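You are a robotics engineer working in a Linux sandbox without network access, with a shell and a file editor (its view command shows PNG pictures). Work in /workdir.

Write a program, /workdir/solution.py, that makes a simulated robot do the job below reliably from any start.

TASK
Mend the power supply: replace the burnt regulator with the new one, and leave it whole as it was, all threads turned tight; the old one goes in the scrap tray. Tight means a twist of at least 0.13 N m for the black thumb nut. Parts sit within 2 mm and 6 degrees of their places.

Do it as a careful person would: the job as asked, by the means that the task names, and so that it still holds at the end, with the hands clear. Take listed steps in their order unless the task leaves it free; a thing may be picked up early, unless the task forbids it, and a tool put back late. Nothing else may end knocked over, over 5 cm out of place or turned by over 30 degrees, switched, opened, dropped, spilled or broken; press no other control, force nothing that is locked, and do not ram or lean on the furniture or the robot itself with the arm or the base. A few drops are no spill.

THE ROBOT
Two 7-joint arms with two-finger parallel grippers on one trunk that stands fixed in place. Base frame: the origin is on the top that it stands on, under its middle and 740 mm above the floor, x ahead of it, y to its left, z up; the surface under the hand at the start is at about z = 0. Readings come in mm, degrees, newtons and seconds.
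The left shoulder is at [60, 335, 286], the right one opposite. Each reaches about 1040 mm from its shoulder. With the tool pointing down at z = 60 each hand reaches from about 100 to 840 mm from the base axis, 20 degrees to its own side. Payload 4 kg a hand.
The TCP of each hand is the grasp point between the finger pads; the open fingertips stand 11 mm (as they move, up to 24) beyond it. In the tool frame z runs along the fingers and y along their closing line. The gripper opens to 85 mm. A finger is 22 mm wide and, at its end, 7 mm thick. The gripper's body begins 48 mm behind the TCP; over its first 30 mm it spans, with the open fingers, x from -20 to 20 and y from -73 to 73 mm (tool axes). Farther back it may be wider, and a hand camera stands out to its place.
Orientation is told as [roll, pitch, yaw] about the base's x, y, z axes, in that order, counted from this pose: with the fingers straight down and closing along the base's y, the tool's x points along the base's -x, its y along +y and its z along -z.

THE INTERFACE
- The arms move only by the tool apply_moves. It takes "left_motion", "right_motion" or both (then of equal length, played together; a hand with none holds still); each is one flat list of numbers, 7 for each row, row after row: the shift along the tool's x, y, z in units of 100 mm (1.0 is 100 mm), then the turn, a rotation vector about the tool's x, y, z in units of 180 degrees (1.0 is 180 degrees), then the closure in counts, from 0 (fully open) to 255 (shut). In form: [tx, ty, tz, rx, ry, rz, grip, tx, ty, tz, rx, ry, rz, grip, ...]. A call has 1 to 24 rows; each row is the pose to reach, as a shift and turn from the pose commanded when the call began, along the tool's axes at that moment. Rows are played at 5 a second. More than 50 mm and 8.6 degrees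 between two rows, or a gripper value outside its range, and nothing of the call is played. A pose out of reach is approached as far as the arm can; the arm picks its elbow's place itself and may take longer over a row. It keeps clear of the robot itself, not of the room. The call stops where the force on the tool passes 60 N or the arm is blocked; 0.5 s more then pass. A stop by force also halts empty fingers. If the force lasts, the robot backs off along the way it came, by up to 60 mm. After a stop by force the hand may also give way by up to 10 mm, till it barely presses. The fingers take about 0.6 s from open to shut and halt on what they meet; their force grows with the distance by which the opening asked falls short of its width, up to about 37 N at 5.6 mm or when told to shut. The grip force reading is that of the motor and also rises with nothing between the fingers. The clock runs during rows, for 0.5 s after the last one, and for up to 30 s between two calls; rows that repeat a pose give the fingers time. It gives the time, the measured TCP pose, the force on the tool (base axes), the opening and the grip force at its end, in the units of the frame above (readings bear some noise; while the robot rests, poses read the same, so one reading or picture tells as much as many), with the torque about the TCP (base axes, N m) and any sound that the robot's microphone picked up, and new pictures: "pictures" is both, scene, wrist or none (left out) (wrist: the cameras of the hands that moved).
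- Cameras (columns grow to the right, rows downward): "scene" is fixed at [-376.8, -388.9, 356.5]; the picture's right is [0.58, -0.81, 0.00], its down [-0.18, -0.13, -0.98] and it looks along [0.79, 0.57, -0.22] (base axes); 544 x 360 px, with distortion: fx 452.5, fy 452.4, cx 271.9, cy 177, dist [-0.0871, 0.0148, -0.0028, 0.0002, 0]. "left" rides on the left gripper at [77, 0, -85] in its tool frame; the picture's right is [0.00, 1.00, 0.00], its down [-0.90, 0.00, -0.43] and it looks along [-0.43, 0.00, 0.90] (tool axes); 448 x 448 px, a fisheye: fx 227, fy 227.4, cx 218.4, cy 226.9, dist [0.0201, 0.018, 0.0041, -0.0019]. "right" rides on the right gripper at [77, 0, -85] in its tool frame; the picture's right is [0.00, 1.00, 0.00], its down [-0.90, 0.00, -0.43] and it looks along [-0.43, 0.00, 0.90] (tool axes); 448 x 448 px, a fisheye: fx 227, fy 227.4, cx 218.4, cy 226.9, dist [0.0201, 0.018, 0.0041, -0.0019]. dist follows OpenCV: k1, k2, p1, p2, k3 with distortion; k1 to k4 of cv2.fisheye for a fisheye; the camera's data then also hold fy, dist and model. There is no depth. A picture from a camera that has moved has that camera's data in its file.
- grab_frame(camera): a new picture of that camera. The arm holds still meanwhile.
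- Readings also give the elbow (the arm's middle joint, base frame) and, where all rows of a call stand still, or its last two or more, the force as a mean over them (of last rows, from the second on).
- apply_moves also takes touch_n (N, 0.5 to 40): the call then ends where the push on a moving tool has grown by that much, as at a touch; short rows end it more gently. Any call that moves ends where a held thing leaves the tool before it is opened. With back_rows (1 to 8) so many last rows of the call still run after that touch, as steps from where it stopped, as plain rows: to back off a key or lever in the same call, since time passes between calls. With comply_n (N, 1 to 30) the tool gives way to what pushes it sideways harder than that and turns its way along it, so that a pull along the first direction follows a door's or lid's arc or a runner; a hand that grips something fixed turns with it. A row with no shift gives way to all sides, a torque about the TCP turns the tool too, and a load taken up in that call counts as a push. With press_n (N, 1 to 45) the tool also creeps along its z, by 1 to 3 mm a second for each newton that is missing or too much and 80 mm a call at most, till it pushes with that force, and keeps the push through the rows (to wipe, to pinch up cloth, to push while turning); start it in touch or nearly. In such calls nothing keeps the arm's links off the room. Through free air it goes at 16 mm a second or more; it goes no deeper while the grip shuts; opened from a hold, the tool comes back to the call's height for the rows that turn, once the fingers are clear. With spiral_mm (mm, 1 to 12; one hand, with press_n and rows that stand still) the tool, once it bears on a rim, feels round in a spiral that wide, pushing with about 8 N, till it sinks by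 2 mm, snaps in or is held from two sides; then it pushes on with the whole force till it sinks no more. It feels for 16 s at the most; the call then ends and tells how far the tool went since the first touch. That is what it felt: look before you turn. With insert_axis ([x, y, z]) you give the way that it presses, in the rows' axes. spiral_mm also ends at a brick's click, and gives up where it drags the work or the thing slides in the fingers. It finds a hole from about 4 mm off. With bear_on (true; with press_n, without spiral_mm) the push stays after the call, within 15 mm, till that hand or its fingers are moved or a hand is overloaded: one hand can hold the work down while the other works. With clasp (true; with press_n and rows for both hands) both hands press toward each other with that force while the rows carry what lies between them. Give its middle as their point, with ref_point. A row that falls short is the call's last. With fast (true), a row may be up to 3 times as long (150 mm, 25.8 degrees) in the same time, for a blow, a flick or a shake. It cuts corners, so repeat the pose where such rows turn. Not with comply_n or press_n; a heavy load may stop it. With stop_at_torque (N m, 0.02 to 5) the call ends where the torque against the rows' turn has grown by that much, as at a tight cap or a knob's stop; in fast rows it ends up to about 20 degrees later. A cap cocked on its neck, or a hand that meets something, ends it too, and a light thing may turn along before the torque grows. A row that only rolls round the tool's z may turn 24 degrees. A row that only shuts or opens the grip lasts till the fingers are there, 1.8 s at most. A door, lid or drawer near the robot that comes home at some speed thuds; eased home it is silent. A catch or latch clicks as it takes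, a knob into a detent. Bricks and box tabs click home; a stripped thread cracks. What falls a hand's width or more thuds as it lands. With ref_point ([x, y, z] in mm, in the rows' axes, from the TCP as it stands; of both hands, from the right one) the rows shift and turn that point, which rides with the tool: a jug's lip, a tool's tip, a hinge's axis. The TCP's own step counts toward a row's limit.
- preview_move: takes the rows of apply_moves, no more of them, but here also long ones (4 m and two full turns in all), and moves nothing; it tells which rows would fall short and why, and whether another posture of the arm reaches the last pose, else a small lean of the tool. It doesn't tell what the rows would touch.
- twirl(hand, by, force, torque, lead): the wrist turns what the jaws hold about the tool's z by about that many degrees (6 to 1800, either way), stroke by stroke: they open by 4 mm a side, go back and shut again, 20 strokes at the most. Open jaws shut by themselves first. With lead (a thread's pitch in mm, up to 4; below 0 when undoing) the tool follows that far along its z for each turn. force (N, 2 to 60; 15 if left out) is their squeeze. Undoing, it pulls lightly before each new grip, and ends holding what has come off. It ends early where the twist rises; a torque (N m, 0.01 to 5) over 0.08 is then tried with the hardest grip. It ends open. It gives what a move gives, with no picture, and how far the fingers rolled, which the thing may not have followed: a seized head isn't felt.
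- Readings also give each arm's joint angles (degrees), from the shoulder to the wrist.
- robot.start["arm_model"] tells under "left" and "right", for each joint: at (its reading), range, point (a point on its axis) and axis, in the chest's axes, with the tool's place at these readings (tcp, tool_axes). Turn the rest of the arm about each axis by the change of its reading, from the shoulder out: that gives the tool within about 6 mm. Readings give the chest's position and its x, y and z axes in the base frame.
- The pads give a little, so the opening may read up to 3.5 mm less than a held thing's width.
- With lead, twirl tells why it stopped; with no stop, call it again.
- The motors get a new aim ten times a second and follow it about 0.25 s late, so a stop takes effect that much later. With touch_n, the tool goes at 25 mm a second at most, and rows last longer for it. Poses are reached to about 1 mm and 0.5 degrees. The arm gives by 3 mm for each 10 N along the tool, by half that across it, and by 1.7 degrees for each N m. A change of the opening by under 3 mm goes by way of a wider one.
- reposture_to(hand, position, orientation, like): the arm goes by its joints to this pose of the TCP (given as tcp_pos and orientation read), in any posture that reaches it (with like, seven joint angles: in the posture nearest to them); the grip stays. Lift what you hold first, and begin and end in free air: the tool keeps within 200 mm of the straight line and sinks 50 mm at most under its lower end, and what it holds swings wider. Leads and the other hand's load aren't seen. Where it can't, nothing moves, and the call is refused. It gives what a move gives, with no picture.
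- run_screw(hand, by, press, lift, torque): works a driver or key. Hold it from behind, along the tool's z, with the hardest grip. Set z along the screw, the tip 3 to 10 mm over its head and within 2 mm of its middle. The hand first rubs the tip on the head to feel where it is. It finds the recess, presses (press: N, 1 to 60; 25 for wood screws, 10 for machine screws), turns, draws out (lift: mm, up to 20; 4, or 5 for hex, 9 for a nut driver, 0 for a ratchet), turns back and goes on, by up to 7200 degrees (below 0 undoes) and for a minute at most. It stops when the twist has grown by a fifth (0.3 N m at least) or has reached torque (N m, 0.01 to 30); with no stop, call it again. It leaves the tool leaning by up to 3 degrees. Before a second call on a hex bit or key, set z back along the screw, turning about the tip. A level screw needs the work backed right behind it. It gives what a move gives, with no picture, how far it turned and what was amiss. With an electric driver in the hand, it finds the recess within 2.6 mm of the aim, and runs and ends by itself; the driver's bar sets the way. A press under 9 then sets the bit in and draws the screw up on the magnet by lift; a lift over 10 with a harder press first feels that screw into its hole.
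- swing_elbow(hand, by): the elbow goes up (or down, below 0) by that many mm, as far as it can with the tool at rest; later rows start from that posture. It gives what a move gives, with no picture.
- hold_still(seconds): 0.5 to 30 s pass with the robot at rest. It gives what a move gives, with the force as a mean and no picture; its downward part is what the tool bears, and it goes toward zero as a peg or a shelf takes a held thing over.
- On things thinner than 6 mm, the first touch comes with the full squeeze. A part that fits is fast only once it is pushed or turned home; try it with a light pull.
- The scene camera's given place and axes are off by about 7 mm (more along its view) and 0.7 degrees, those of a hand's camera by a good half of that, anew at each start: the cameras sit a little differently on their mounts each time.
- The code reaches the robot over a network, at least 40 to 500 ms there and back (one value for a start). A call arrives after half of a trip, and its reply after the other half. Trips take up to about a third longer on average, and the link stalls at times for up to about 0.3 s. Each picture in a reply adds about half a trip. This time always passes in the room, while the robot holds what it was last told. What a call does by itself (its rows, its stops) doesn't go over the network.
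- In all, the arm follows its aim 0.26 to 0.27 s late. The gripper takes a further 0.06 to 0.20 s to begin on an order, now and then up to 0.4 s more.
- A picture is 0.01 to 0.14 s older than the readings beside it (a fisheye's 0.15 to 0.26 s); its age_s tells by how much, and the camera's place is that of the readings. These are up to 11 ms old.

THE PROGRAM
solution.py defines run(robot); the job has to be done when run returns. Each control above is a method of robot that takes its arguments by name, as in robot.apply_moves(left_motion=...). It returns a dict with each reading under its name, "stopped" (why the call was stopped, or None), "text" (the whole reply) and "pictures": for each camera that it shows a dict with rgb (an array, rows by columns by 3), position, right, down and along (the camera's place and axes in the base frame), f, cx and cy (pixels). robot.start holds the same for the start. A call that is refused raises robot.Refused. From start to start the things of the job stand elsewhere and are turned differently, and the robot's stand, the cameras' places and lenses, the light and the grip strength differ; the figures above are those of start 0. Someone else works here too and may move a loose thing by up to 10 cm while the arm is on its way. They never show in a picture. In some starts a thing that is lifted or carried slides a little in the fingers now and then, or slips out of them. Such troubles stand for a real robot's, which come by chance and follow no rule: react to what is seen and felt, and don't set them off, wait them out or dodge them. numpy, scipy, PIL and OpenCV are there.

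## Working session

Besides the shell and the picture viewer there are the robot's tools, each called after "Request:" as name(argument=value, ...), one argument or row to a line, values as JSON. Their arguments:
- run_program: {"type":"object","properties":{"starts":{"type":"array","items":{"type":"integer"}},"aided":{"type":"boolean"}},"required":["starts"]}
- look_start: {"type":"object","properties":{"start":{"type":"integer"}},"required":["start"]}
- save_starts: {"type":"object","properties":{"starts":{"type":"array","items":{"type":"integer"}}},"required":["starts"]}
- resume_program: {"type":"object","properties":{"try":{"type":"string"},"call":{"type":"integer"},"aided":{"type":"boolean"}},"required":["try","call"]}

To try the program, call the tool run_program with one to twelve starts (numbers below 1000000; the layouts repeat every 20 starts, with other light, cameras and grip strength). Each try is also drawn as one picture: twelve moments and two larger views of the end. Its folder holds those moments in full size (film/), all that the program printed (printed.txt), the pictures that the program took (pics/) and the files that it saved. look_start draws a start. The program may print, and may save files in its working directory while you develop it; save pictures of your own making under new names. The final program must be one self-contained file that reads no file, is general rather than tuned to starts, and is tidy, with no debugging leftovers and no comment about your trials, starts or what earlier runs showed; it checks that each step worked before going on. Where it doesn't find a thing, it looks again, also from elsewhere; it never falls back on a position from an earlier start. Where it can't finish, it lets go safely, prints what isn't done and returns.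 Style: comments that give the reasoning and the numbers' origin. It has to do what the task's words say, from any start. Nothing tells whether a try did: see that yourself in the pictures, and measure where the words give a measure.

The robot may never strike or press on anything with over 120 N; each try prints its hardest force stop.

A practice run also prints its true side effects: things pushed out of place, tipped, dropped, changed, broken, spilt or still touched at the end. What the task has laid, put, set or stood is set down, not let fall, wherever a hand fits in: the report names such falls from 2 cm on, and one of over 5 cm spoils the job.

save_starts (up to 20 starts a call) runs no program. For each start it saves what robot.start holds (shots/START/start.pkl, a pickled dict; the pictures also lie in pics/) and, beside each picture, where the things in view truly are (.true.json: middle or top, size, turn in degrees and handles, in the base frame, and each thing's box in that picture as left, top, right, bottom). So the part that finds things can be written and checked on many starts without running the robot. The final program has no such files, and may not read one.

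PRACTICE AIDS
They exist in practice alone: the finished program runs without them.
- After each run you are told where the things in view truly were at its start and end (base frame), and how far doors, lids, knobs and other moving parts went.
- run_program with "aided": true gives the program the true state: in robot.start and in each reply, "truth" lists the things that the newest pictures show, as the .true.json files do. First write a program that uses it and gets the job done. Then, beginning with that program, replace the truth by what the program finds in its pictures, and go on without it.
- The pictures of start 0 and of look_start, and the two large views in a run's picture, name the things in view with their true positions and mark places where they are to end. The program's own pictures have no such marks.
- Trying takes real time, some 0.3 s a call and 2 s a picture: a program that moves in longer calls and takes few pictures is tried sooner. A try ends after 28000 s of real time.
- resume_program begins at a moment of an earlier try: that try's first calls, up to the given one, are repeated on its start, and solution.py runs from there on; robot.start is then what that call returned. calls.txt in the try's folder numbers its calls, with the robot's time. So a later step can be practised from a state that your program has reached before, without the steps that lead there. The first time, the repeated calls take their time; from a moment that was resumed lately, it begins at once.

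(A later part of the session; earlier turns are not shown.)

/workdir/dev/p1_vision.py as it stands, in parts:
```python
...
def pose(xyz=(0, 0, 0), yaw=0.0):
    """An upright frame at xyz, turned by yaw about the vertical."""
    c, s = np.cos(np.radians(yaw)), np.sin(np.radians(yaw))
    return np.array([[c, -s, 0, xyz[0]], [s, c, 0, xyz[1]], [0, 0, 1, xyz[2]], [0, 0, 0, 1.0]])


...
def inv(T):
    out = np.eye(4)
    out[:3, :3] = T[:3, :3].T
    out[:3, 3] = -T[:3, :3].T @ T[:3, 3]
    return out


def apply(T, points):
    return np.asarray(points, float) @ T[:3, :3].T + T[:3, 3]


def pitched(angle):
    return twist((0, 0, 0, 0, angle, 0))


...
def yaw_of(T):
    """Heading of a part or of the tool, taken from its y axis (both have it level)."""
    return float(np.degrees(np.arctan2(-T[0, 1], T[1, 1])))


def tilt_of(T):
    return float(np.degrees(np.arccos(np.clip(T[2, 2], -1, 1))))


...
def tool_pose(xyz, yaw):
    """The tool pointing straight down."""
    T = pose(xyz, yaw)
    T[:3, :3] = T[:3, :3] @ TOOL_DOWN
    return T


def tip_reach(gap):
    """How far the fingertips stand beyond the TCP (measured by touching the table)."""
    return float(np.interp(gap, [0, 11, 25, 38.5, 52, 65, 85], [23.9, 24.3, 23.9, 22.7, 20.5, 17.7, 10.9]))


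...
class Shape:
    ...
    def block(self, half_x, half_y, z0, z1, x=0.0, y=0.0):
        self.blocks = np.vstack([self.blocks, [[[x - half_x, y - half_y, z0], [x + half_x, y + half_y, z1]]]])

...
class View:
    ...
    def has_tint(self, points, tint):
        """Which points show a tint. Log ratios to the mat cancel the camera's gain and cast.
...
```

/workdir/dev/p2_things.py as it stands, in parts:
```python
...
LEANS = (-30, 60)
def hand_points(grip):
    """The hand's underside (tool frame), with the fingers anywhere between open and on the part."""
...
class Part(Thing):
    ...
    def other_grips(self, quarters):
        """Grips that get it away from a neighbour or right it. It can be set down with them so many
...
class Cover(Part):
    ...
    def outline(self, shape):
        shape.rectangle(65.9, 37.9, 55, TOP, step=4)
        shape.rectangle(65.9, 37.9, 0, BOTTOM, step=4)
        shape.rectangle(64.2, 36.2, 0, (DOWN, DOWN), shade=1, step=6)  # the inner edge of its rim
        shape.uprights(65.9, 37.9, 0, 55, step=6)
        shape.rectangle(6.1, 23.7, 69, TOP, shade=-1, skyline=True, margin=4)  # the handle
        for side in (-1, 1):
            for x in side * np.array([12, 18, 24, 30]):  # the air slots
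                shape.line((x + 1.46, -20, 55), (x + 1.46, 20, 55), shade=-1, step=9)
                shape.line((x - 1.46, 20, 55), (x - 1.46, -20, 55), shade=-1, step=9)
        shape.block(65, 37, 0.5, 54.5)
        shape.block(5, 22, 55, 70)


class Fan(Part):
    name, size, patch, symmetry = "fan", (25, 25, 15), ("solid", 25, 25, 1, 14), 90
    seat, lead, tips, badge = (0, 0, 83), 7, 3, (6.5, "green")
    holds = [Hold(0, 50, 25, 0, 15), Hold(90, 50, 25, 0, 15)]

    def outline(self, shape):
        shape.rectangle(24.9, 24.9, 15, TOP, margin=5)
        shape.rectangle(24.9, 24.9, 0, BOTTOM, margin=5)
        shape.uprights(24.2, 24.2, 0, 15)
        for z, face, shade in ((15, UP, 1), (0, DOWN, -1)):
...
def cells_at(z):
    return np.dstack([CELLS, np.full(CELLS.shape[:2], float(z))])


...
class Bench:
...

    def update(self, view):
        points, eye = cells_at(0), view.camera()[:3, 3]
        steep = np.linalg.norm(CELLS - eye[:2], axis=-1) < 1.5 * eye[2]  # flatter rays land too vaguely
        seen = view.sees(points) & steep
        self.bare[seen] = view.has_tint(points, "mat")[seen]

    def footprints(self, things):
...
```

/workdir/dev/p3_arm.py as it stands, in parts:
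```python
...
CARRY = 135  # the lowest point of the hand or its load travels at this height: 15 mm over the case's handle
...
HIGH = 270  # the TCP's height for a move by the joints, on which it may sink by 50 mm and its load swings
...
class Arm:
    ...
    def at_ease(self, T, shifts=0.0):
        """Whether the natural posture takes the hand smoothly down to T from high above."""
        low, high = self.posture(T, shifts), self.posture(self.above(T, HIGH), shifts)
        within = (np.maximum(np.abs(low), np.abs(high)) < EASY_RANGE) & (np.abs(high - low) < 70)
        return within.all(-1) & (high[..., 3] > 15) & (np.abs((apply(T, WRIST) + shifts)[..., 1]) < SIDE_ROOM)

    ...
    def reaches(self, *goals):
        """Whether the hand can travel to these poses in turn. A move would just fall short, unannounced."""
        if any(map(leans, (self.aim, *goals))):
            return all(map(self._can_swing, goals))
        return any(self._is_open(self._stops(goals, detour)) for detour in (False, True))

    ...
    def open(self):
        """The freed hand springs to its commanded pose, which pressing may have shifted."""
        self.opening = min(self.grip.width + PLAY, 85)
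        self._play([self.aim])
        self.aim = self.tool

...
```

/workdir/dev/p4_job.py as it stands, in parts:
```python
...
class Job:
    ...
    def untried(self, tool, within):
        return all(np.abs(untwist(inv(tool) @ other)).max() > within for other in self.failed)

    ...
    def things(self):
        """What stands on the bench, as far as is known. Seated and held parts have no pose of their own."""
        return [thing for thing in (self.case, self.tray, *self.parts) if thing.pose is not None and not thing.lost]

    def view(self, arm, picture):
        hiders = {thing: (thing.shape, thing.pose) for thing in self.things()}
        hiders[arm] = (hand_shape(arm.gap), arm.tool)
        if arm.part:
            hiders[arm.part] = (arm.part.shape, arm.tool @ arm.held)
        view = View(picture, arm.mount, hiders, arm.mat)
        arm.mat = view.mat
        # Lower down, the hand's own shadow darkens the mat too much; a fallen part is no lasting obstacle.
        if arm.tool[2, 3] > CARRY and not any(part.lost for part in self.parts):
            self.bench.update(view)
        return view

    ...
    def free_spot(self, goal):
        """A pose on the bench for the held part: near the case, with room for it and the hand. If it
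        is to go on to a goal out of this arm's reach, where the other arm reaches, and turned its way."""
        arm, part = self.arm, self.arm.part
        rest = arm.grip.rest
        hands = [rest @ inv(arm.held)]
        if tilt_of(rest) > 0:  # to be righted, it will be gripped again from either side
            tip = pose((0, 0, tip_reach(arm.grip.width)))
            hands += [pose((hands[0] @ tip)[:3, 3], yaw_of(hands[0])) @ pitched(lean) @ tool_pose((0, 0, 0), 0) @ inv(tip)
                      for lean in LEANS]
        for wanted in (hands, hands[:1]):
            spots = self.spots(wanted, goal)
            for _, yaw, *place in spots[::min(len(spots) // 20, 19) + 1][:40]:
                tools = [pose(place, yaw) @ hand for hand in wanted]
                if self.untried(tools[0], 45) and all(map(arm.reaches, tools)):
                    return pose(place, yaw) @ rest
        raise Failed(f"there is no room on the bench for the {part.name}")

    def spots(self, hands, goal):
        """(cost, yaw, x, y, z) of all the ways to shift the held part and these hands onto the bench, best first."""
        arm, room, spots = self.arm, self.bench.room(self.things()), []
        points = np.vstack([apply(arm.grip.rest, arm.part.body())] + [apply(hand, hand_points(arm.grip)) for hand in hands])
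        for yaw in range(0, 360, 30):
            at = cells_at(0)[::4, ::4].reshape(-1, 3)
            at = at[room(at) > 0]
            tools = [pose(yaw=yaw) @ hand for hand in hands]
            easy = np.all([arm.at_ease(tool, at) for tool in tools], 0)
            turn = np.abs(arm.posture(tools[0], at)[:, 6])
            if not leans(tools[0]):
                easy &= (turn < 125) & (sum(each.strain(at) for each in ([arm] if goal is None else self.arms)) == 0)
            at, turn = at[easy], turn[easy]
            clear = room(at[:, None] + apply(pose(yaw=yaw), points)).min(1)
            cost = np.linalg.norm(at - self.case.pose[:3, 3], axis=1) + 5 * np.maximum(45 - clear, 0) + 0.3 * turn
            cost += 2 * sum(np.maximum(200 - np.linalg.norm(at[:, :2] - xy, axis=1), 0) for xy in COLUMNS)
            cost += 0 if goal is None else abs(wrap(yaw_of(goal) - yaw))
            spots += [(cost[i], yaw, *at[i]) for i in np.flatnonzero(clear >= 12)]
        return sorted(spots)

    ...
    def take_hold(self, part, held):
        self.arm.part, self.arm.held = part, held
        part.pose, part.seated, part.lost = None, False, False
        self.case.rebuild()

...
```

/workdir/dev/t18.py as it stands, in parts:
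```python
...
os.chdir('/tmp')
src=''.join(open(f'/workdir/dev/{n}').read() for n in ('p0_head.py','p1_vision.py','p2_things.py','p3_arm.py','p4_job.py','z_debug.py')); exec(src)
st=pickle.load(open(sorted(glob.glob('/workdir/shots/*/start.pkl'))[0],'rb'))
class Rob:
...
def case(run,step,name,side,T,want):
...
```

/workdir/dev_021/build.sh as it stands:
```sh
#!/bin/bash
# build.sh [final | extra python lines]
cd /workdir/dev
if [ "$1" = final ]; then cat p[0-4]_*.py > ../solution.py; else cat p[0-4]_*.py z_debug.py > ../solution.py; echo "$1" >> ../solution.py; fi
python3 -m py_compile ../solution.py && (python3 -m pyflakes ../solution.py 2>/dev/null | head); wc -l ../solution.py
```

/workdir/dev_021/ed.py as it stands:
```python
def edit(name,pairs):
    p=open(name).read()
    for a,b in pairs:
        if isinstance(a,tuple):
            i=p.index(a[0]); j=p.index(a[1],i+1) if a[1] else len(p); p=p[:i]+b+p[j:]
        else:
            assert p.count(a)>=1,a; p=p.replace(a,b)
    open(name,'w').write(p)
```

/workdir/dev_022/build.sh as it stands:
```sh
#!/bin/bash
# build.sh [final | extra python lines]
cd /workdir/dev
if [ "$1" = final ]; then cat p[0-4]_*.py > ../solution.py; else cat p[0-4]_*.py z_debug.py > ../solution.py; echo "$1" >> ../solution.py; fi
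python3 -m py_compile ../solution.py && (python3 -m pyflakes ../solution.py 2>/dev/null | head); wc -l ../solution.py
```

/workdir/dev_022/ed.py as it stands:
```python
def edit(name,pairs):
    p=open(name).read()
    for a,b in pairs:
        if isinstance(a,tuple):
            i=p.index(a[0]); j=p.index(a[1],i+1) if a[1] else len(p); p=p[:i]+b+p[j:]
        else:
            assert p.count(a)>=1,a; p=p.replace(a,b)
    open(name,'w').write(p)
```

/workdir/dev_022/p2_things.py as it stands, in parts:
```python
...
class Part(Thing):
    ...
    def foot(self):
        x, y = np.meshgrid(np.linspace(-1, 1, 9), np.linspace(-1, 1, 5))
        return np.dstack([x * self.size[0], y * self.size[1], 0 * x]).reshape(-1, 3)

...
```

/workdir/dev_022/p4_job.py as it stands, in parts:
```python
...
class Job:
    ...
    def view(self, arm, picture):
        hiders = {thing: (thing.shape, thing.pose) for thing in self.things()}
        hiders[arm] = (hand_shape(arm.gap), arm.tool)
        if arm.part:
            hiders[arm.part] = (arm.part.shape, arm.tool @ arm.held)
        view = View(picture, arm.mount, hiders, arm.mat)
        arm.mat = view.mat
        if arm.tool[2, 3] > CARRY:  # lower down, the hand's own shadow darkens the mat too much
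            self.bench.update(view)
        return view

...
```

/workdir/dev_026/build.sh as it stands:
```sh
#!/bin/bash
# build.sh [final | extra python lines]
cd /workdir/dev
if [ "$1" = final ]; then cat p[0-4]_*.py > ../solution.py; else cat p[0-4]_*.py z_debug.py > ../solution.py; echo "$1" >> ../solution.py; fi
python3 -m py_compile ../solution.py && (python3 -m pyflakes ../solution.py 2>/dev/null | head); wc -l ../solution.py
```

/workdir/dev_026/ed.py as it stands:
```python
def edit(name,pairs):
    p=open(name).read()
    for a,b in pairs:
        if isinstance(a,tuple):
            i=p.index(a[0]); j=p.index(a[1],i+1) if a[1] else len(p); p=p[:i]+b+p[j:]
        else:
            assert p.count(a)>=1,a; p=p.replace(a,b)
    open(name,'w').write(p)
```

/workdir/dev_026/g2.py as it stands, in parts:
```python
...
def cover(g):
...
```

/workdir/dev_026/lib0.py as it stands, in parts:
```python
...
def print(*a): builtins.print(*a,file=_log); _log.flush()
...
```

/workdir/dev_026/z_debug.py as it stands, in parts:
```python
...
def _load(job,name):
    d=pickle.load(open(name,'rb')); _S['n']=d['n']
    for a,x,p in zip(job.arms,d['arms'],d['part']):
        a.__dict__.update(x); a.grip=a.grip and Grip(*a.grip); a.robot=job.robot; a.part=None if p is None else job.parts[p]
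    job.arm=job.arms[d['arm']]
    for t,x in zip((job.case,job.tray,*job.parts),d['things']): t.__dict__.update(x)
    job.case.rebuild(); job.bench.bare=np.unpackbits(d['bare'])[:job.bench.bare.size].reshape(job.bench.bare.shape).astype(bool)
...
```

```bash
cd /workdir/dev; cat > e27.py <<'E'
from ed import edit
edit('p2_things.py',[
('''    def update(self, view):
''','''    def update(self, view, add_only):
'''),
('''        self.bare[seen] = view.has_tint(points, "mat")[seen]
''','''        self.bare = np.where(seen, view.has_tint(points, "mat") | self.bare & add_only, self.bare)
'''),
])
edit('p4_job.py',[
('''        if arm.tool[2, 3] > CARRY and not any(part.lost for part in self.parts):
            self.bench.update(view)
''','''        if arm.tool[2, 3] > CARRY:
            self.bench.update(view, add_only=any(part.lost for part in self.parts))
'''),
(('        if tilt_of(rest) > 0:  # to be righted','        for wanted in'),'''        if tilt_of(rest) > 0:  # to be righted, it will be gripped again, leaning toward the side that its top faces
            tip = pose((0, 0, tip_reach(arm.grip.width)))
            yaw = yaw_of(hands[0]) + 180 * (hands[0][:2, 0] @ rest[:2, 2] < -0.1)
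            hands.append(pose((hands[0] @ tip)[:3, 3], yaw) @ pitched(LEANS[0]) @ tool_pose((0, 0, 0), 0) @ inv(tip))
'''),
])
E
python3 e27.py; cat > t21.py <<'E'
exec(open('t18.py').read().split("if __name__")[0])
log=lambda *a:None
rng=np.random.default_rng(0)
for f in sorted(glob.glob('/workdir/runs/02[67]_*/state_*_7.pkl'))[::1]:
    out=[]
    for name,q in (('new regulator',0),('fan',1),('cover',0)):
        job=Job(Rob()); _load(job,f); part=next(p for p in job.parts if p.name==name); arm=job.arm
        o=(np.abs(apply(inv(part.pose),cells_at(0))[...,:2])-part.size[:2]).max(-1); job.bench.bare|=o<25
        g=next(g for gs in part.other_grips(q) for g in gs if abs(tilt_of(g.rest@g.pose)-120)<1)
        arm.grip=g; job.take_hold(part,inv(g.pose)); cnt=[]; sp=Job.spots
        def spy(s,h,goal): r=sp(s,h,goal); cnt.append(len(r)); return r
        Job.spots=spy
        try: job.free_spot(None)
        except Failed: pass
        Job.spots=sp; out.append(cnt)
    builtins.print(f.split('/')[-2],arm.side,out)
E
python3 t21.py
```

```text
026_start120 right [[152], [23], [338]]
026_start120 right [[166], [23], [335]]
026_start121 right [[119], [21], [202]]
026_start122 right [[226], [121], [868]]
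026_start123 right [[345], [59], [468]]
026_start123 right [[345], [59], [466]]
026_start124 right [[21], [23], [211]]
026_start124 right [[21], [23], [219]]
026_start125 left [[2095], [24], [1867]]
026_start125 left [[1533], [5], [1229]]
026_start126 right [[973], [7], [1016]]
026_start126 right [[950], [0, 1311], [968]]
026_start126 right [[896], [3], [1006]]
026_start127 left [[946], [0, 1373], [797]]Traceback (most recent call last):
  File "/workdir/dev/t21.py", line 8, in <module>
    o=(np.abs(apply(inv(part.pose),cells_at(0))[...,:2])-part.size[:2]).max(-1); job.bench.bare|=o<25
                    ~~~^^^^^^^^^^^
  File "<string>", line 48, in inv
TypeError: 'NoneType' object is not subscriptable
```

```bash
cd /workdir/dev; cat > t20.py <<'E'
exec(open('t18.py').read().split("if __name__")[0])
def spots(self,hands,goal):
    if len(hands)<2: return []
    arm, room = self.arm, self.bench.room(self.things())
    hp=hand_points(arm.grip); out=[]
    builtins.print(arm.grip.rest.round(2)[:3],*[h.round(2)[:3] for h in hands],sep='\n')
    for yaw in range(0,360,30):
        at = cells_at(0)[::4, ::4].reshape(-1, 3); at = at[room(at) > 0]
        tools=[pose(yaw=yaw)@h for h in hands]; e=[arm.at_ease(t,at) for t in tools]
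        r=[room(at[:,None]+apply(t,hp)).min(1)>=12 for t in tools]
        builtins.print(yaw,[int(x.sum()) for x in e],int((e[0]&e[1]).sum()),int((e[0]&e[1]&r[0]).sum()),int((e[0]&e[1]&r[0]&r[1]).sum()))
    return []
Job.spots=spots
case('027_start132',9,'fan','left',(-7.8,0,15.8),(90,120,50))
E
python3 t20.py
```

```text
[468] 027_start132 [-8.   0.  15.8] 90.0 119.99999999999999
[[ 0.   0.  -1.   7.5]
 [ 0.   1.   0.   0. ]
 [ 1.   0.   0.  25. ]]
[[-0.5   0.   -0.87 17.21]
 [ 0.    1.    0.    0.  ]
 [ 0.87  0.   -0.5  39.85]]
[[ -0.87   0.     0.5  -11.24]
 [  0.     1.     0.     0.  ]
 [ -0.5    0.    -0.87  47.47]]
0 [529, 1448] 474 18 0
30 [800, 1402] 409 0 0
60 [1125, 1581] 271 0 0
90 [1019, 1847] 3 0 0
120 [816, 1973] 0 0 0
150 [1157, 2038] 178 0 0
180 [1000, 2053] 476 6 0
210 [490, 2043] 356 0 0
240 [240, 1799] 238 0 0
270 [380, 1306] 189 0 0
300 [383, 1060] 71 0 0
330 [148, 1496] 74 0 0
[468]    hands 2 spots 0 70.4s
[468]    hands 1 spots 0 0.0s
[468]  -> there is no room on the bench for the fan
```

```bash
cd /workdir/dev; cat > e28.py <<'E'
from ed import edit
edit('p4_job.py',[
('''            easy = np.all([arm.at_ease(tool, at) for tool in tools], 0)
''','''            easy = arm.at_ease(tools[0], at) & np.any([each.at_ease(tools[-1], at) for each in self.arms], 0)
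'''),
('''            spots = self.spots(wanted, goal)
''','''            spots = self.spots(wanted, goal)
'''),
('''                tools = [pose(place, yaw) @ hand for hand in wanted]
                if self.untried(tools[0], 45) and all(map(arm.reaches, tools)):
''','''                tool = pose(place, yaw) @ hands[0]
                if self.untried(tool, 45) and arm.reaches(tool):
'''),
])
E
grep -c "tools\[-1\]" p4_job.py || python3 e28.py; sed -i "s#'/workdir/runs/02\[67\]_\*/state_\*_7.pkl'))\[::1\]:#'/workdir/runs/02[67]_*/state_*_7.pkl')):\n    if f.split('/')[-2] in DONE: continue\n    DONE.add(f.split('/')[-2])#; s#^rng=.*#DONE=set()#" t21.py; sed -i 's#^        o=(np.abs#        if part.pose is None: continue\n        o=(np.abs#' t21.py; timeout 500 python3 t21.py
```

```text
0
026_start120 right [[152], [26], [338]]
026_start121 right [[119], [21], [202]]
026_start122 right [[226], [121], [868]]
026_start123 right [[345], [67], [468]]
026_start124 right [[21], [23], [211]]
026_start125 left [[2095], [339], [1867]]
026_start126 right [[973], [161], [1016]]
026_start127 left [[946], [115], [797]]
026_start128 left [[2266], [522], [2265]]
026_start129 right [[537], [67], [1068]]
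026_start130 right [[608], [104], [1070]]
026_start131 left [[1314], [172], [1103]]
027_start122 right [[215], [119], [869]]
027_start124 right [[20], [23], [214]]
027_start128 left [[2246], [525], [2276]]
027_start129 right [[663], [84], [1065]]
027_start132 right [[637], [131], [532]]
027_start133 right [[689], [295], [1089]]
027_start134 right [[883], [168], [1510]]
027_start135 left [[1223], [89], [1075]]
027_start136 right [[254], [115], [747]]
027_start137 right [[340], [47], [424]]
027_start138 left [[1257], [164], [917]]
027_start139 right [[357], [136], [706]]
```

```bash
cd /workdir/dev; cat rum4.py; cat hunts.py | head -40; python3 hunts.py '027_start133'
```

```text
from hunts import *
from rum2 import bench_before
import time
A=hunts(sys.argv[1]) if sys.argv[1][:3]!='017' else landings('017_*'); ims=[]
for i in map(int,sys.argv[2:]):
    a=A[i]; jv=[rebuild(d) for d in a['ds']]; job=jv[-1][0]; views=[v for _,v in jv]; part=job.by[a['name']]; job.bench=bench_before(a['run'],a['ds'][0]['n']); t0=time.time()
    h=Hunt(views,part,job.things(),job.bench); lf=h.laid_flat; S=[]
    def laid(T):
        f=lf(T); S.append(f'[t{tilt_of(T):.0f}>{tilt_of(f.pose):.0f} {f.score:.2f} {f.closeness:.2f}] free {fit(views,part,T,FREE).score:.2f}'); return f
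    h.laid_flat=laid; f=h.result(); t1=time.time()-t0
    if f is None: print(i,a['name'],'NONE'); continue
    e=np.linalg.norm(apply(f.pose,(0,0,part.size[2]/2))-a['true']['centre'])
    print(i,a['name'],a['true']['centre'][2],a['true']['tilt'],f'{t1:.0f}s {f.score:.2f} n{f.count} e{e:.1f} t{tilt_of(f.pose):.0f}',*S,flush=True)
from fall import *
from t10 import show
def hunts(pat):
    out=[]
    for run in sorted(glob.glob('/workdir/runs/'+pat)):
        L=looks(run)
        for l in open(run+'/log.txt'):
            m=re.match(r'\[(\d+) \d+\]  hunt (.*?) (\d) ([\d.]+) n(\d+) \[(.*?)\] t(\d+)',l)
            if not m: continue
            n=int(m[1]); ds=[L[k] for k in L if k<=n][-int(m[3]):]; name=m[2]; mid=np.array(m[6].split(),float)
            c=[t for d in ds for t in d['truth'] if t['name']==NAMES.get(name,name) and 'centre' in t]
            t=min(c,key=lambda t:np.linalg.norm(mid-t['centre'])) if c else None
            if t and not (out and out[-1]['true'] and out[-1]['true']['centre']==t['centre'] and out[-1]['run']==os.path.basename(run) and '102' in run):
                out.append(dict(run=os.path.basename(run),n=n,name=name,ds=ds,true=t,mid=mid,score=float(m[4]),tilt=int(m[7])))
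    return out
if __name__=='__main__':
    A=hunts(sys.argv[1]); ims=[]
    for i,a in enumerate(A): print(i,a['run'],a['n'],a['name'],len(a['ds']),a['true']['centre'],a['true']['tilt'],'|',a['score'],a['tilt'],round(np.linalg.norm(a['mid']-a['true']['centre'])))
    for i in map(int,sys.argv[2:]):
        a=A[i]
        for d in a['ds']:
            job,v=rebuild(d); im,M=crop(v,a['true']['centre'],max(job.by[a['name']].size)*1.3+3,190); cv2.putText(im,str(i),(5,15),0,0.5,(0,255,255),1); ims.append(im)
        ims+=[0*ims[0]]*(-len(ims)%4)
    if ims: tile(ims,8)Traceback (most recent call last):
  File "/workdir/dev/hunts.py", line 17, in <module>
    A=hunts(sys.argv[1]); ims=[]
  File "/workdir/dev/hunts.py", line 6, in hunts
    L=looks(run)
  File "/workdir/dev/lk.py", line 13, in looks
    d['file']=pm[d['n']]; d['run']=os.path.basename(run); out[d['n']]=d
              ~~^^^^^^^^
KeyError: 488
```

View /workdir/pics/a.png

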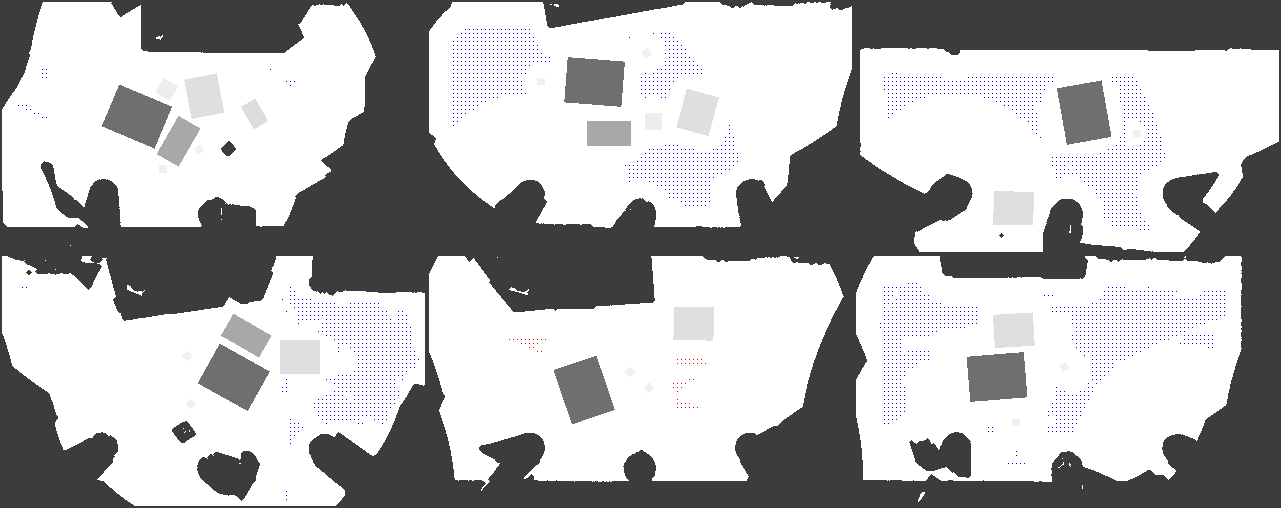

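```bash
cd /workdir/dev; cat lk.py; grep -n "grab_frame" ../runs/027_start133/calls.txt | head -3; ls ../runs/027_start133/pics | head -8; cat rum2.py | head -30
```

```text
from tools import *
import pickle
from ds import picmap
class FakeRobot:
    start={f'{s}_{k}':v for s in('left','right') for k,v in dict(tcp_pos=[0,0,0],orientation=[0,0,0],finger_gap=85).items()}
NAMES={'power supply':'power supply case','new regulator':'regulator','cover':'supply cover','fan':'cooling fan','first nut':'black thumb nut','second nut':'black thumb nut'}
def looks(run):
    run=run if '/' in run else '/workdir/runs/'+run
    out={}; f=open(run+'/looks.pkl','rb'); pm=picmap(run)
    while True:
        try: d=pickle.load(f)
        except EOFError: break
        d['file']=pm[d['n']]; d['run']=os.path.basename(run); out[d['n']]=d
    return out
def rebuild(d,mount=None):
    job=Job(FakeRobot()); a=job.arm=next(a for a in job.arms if a.side==d['side'])
    a.tool,a.gap,a.mount,a.mat,a.held,a.calibrated=d['tool'],d['gap'],np.array(d['mount'] if mount is None else mount,float),d['mat'],d['held'],d['calibrated']
    job.by={t.name:t for t in (job.case,job.tray,*job.parts)}
    for n,(p,s,l) in d['things'].items():
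        t=job.by[n]; t.pose=p; t.lost=l
        if s is not None: t.seated=s
    a.part=job.by[d['part']] if d['part'] else None
    if a.part: a.grip=(getattr(a.part,'plain_grips',None) or a.part.grips)()[0]
    job.case.rebuild(); return job,job.view(a,load(d['file']))
def truth(d,name,near=None):
    c=[t for t in d['truth'] if t['name']==NAMES.get(name,name) and 'centre' in t]
    if not c: return None
    t=c[0] if near is None else min(c,key=lambda t:np.hypot(*(near[:2,3]-t['centre'][:2])))
    T=pose((*t['centre'][:2],t['foot_top_z'][0]),t['yaw'])
    return T@pose((0,6,0)) if name=='power supply' else T
8:8 19.8 s grab_frame
13:13 26.4 s grab_frame
18:18 32.7 s grab_frame
000_left.json
000_left.png
000_right.json
000_right.png
000_scene.json
000_scene.png
010_right.json
010_right.png
from fall import *
from t10 import show
import time
def bench_before(run,n):
    b=Bench()
    for k,d in looks(run).items():
        if k<n and d['tool'][2,3]>135 and (k<30 or k%3==0): b.update(rebuild(d)[1])
    return b
if __name__=='__main__':
    A=landings(os.environ.get('PAT','017_*')); ims=[]
    for i in map(int,sys.argv[1:]):
        a=A[i]; jv=[rebuild(d) for d in a['ds']]; job=jv[-1][0]; views=[v for _,v in jv]; part=job.by[a['name']]; job.bench=bench_before(a['run'],a['ds'][0]['n']); t0=time.time()
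        f=Hunt(views,part,job.things(),job.bench).result(); t1=time.time()-t0
        if f is None: print(i,a['name'],'NONE'); continue
        e=np.linalg.norm(apply(f.pose,(0,0,part.size[2]/2))-a['true']['centre']); ims+=[show(v,[(part,f.pose)],out=160) for v in views]; ims+=[0*ims[0]]*(-len(ims)%3)
        job.note(views,part,f.pose)
        print(i,a['name'],a['true']['centre'][2],a['true']['tilt'],f'{t1:.0f}s {f.score:.2f} n{f.count} e{e:.0f} t{tilt_of(f.pose):.0f}','seated' if part.seated else 'askew' if part.lost else 'standing',flush=True)
    tile(ims,9,os.environ.get('OUT','/workdir/pics/a.png'))
```

```bash
cd /workdir/dev; export OMP_NUM_THREADS=1; sed -i "s/pm=picmap(run)/pm=picmap(run); files=iter([pm[k] for k in sorted(pm)])/; s/d\['file'\]=pm\[d\['n'\]\]/d['file']=next(files)/" lk.py; sed -i 's/b.update(rebuild(d)\[1\])/b.update(rebuild(d)[1],False)/' rum2.py; cat ds.py | head -12; python3 hunts.py '027_start133' 0 1 6 7
```

```text
from tools import *
import re
KIND={'first nut':lambda:Nut('n',52),'second nut':lambda:Nut('n',52),'cover':Cover,'fan':Fan,'heat sink':Sink,'burnt regulator':lambda:Regulator(True),'new regulator':lambda:Regulator(False)}
def picmap(run):
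    calls=[int(l.split()[0]) for l in open(f'{run}/calls.txt') if 'grab_frame' in l]
    pics=[p for p in sorted(glob.glob(f'{run}/pics/*.png'),key=lambda p:int(os.path.basename(p).split('_')[0])) if not os.path.basename(p).startswith('000')]
    assert len(calls)==len(pics),(len(calls),len(pics)); return dict(zip(calls,pics))
def held_samples(run):
    pm=picmap(run); mounts={}; out=[]; mats={}
    for l in open(f'{run}/log.txt'):
        m=re.search(r'calibrated (\w+) \[(.*?)\]',l)
        if m: mounts[m[1]]=[float(x) for x in m[2].split()]
0 027_start133 457 cover 4 [40.0, 164.0, 38.0] 90 | 0.78 90 16
1 027_start133 478 cover 4 [40.0, 164.0, 38.0] 90 | 0.79 90 16
2 027_start133 503 cover 4 [40.0, 164.0, 38.0] 90 | 0.77 90 16
3 027_start133 527 cover 4 [40.0, 164.0, 38.0] 90 | 0.75 90 16
4 027_start133 551 cover 4 [40.0, 164.0, 38.0] 90 | 0.76 90 16
5 027_start133 575 cover 4 [40.0, 164.0, 38.0] 90 | 0.72 90 16
6 027_start133 605 cover 4 [40.0, 164.0, 38.0] 90 | 0.78 90 1
7 027_start133 653 cover 4 [445.0, -51.0, 36.0] 0 | 0.81 0 0
8 027_start133 730 first nut 4 [266.0, 261.0, 114.0] 0 | 0.66 6 2
```

View /workdir/pics/a.png

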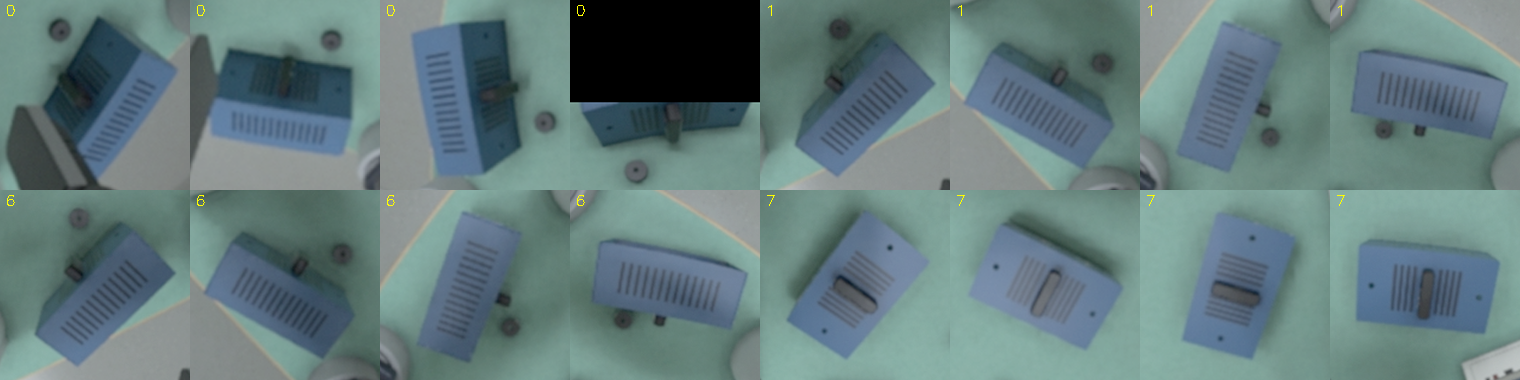

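```bash
cd /workdir/dev; export OMP_NUM_THREADS=1; cat > e29.py <<'E'
from ed import edit
edit('p2_things.py',[
('''        shape.block(5, 22, 55, 70)
''','''        shape.block(5, 22, 55, 70)

    def right_way(self, views, T):
        """On its side, it is the handle sticking out that tells its top from its open foot."""
        def handle_seen(T):
            points = apply(T, [(x, y, 67) for x in (-3, 0, 3) for y in (-15, 0, 15)])
            return np.mean([view.has_tint(points, "dark") for view in views])

        other = T @ pose((0, 0, 55)) @ pitched(180)
        if DBG: print(round(handle_seen(T),2),round(handle_seen(other),2),round(tilt_of(T)),end=' | ')
        return other if handle_seen(other) > handle_seen(T) + 0.25 else T
'''),
])
E
python3 e29.py; head -12 tools.py; echo "DBG=1" >> p2_things.py; timeout 550 python3 rum4.py 027_start133 0 1 3 5 6 7
```

```text
import sys,glob,json,os
exec(''.join(open(f).read() for f in sorted(glob.glob('/workdir/dev/p[0-4]_*.py'))))
from geo import load, ortho
CAM=np.eye(4); CAM[:3,:3]=np.array([[0,1,0],[-0.9027,0,-0.4302],[-0.4302,0,0.9027]]).T; CAM[:3,3]=[77,0,-85]
def mkview(f,mount,gap=85,things=(),mat=None):
    p=load(f); v=View(p,np.array(mount,float),{},mat); v.tool=v.given@inv(CAM); v.hiders={'hand':(hand_shape(gap),v.tool),**{t:(t.shape,t.pose) for t in things}}; v.name=f; return v
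def draw(v,items,sc=3,crop=None,size=200):
    im=cv2.resize((255*(v.rgb[:,:,::-1]/255)**0.7).astype(np.uint8),None,fx=sc,fy=sc,interpolation=cv2.INTER_CUBIC)
    for thing,T in items:
        e=Edges(v,thing,T,2.5); miss,w=e.match(np.zeros(len(e.px)),1.0)
        for p,m,ww in zip(e.px,miss,w):
            cv2.circle(im,tuple(int(round(c)) for c in (p+0.5)*sc-0.5),1,(0,255,0) if abs(m)<0.8 and ww>0.3 else (0,0,255),-1)
1.0 1.0 90 | 1.0 1.0 91 | 1.0 1.0 91 | 1.0 1.0 91 | 1.0 0.75 168 | 1.0 1.0 7 | 1.0 0.97 91 | 1.0 0.92 88 | 0.97 1.0 91 | 1.0 0.83 81 | 0.92 1.0 91 | 1.0 0.81 155 | 1.0 1.0 9 | 1.0 1.0 152 | 1.0 1.0 165 | 1.0 0.92 89 | 0.92 1.0 91 | 1.0 1.0 27 | 1.0 1.0 118 | 0.92 1.0 91 | 1.0 1.0 89 | 0.86 1.0 27 | 1.0 0.86 159 | 0.75 1.0 17 | 0 cover 38.0 90 73s 0.79 n642 e16.2 t90 [t90>90 0.79 0.57] free 0.81
0.33 0.97 90 | 0.83 0.33 89 | 0.33 0.83 91 | 0.33 0.33 92 | 0.33 0.36 88 | 0.08 0.33 90 | 0.33 0.47 91 | 1.0 0.97 174 | 0.25 0.33 89 | 0.33 0.08 91 | 0.81 0.33 90 | 0.67 0.33 84 | 0.28 0.08 91 | 1.0 1.0 11 | 0.17 0.17 93 | 1.0 0.83 179 | 0.92 0.94 162 | 0.69 0.0 94 | 0.03 1.0 92 | 1.0 1.0 14 | 0.31 0.75 75 | 1.0 0.89 27 | 1.0 0.83 175 | 1.0 0.08 91 | 1 cover 38.0 90 59s 0.85 n402 e1.2 t90 [t90>90 0.85 0.61] free 0.84
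0.33 0.86 90 | 0.81 0.33 90 | 0.17 0.33 91 | 0.33 0.14 90 | 0.14 0.33 88 | 0.78 0.42 86 | 0.33 0.25 90 | 0.33 0.58 92 | 1.0 0.83 173 | 0.25 0.33 88 | 0.0 1.0 80 | 0.33 0.08 91 | 0.14 0.17 93 | 0.89 1.0 165 | 0.5 0.0 97 | 0.83 1.0 14 | 1.0 1.0 17 | 1.0 0.83 27 | 1.0 0.92 104 | 0.0 0.97 87 | 0.17 0.17 85 | 0.42 0.0 108 | 0.78 1.0 154 | 1.0 0.0 40 | 3 cover 38.0 90 55s 0.81 n401 e1.3 t90 [t90>90 0.81 0.62] free 0.82
0.36 0.78 91 | 0.83 0.42 88 | 0.42 0.08 92 | 0.11 0.33 88 | 0.17 0.33 90 | 0.33 0.17 91 | 1.0 0.83 174 | 0.94 1.0 170 | 0.28 0.08 92 | 0.33 0.56 91 | 0.17 0.33 90 | 1.0 1.0 14 | 0.28 0.28 91 | 0.22 0.31 93 | 0.78 1.0 153 | 1.0 0.83 110 | 0.75 1.0 149 | 0.33 0.14 92 | 1.0 0.86 27 | 1.0 1.0 15 | 0.33 0.08 89 | 0.83 0.83 172 | 0.97 1.0 177 | 1.0 1.0 176 | 5 cover 38.0 90 59s 0.79 n402 e1.2 t90 [t90>90 0.79 0.62] free 0.78
0.33 0.97 88 | 0.97 0.33 92 | 0.92 0.5 85 | 0.33 0.39 89 | 0.08 0.33 90 | 0.33 0.97 90 | 0.31 0.36 87 | 1.0 0.97 174 | 0.33 0.36 91 | 1.0 1.0 170 | 0.33 0.42 92 | 1.0 1.0 13 | 0.36 0.17 93 | 0.33 0.08 92 | 0.36 0.08 93 | 1.0 0.42 47 | 0.83 0.0 107 | 1.0 1.0 14 | 1.0 0.94 30 | 1.0 0.0 113 | 1.0 1.0 169 | 0.83 1.0 33 | 1.0 1.0 177 | 0.97 1.0 176 | 6 cover 38.0 90 76s 0.78 n401 e1.2 t90 [t90>90 0.78 0.58] free 0.78
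0.89 0.89 1 | 1.0 0.83 1 | 0.83 1.0 20 | 1.0 0.97 3 | 0.89 0.92 28 | 0.89 0.81 157 | 0.94 0.83 27 | 0.64 0.83 3 | 0.67 0.81 154 | 0.75 0.89 170 | 0.92 0.89 144 | 0.83 0.92 152 | 0.86 0.47 135 | 0.83 0.92 23 | 0.75 0.83 155 | 1.0 0.89 9 | 0.97 0.83 25 | 1.0 0.06 100 | 1.0 1.0 1 | 0.86 0.14 98 | 1.0 0.03 100 | 0.78 0.75 24 | 0.67 0.83 144 | 0.44 0.0 90 | 7 cover 36.0 0 59s 0.80 n862 e0.2 t0 [t0>0 0.80 0.56] free 0.81
```

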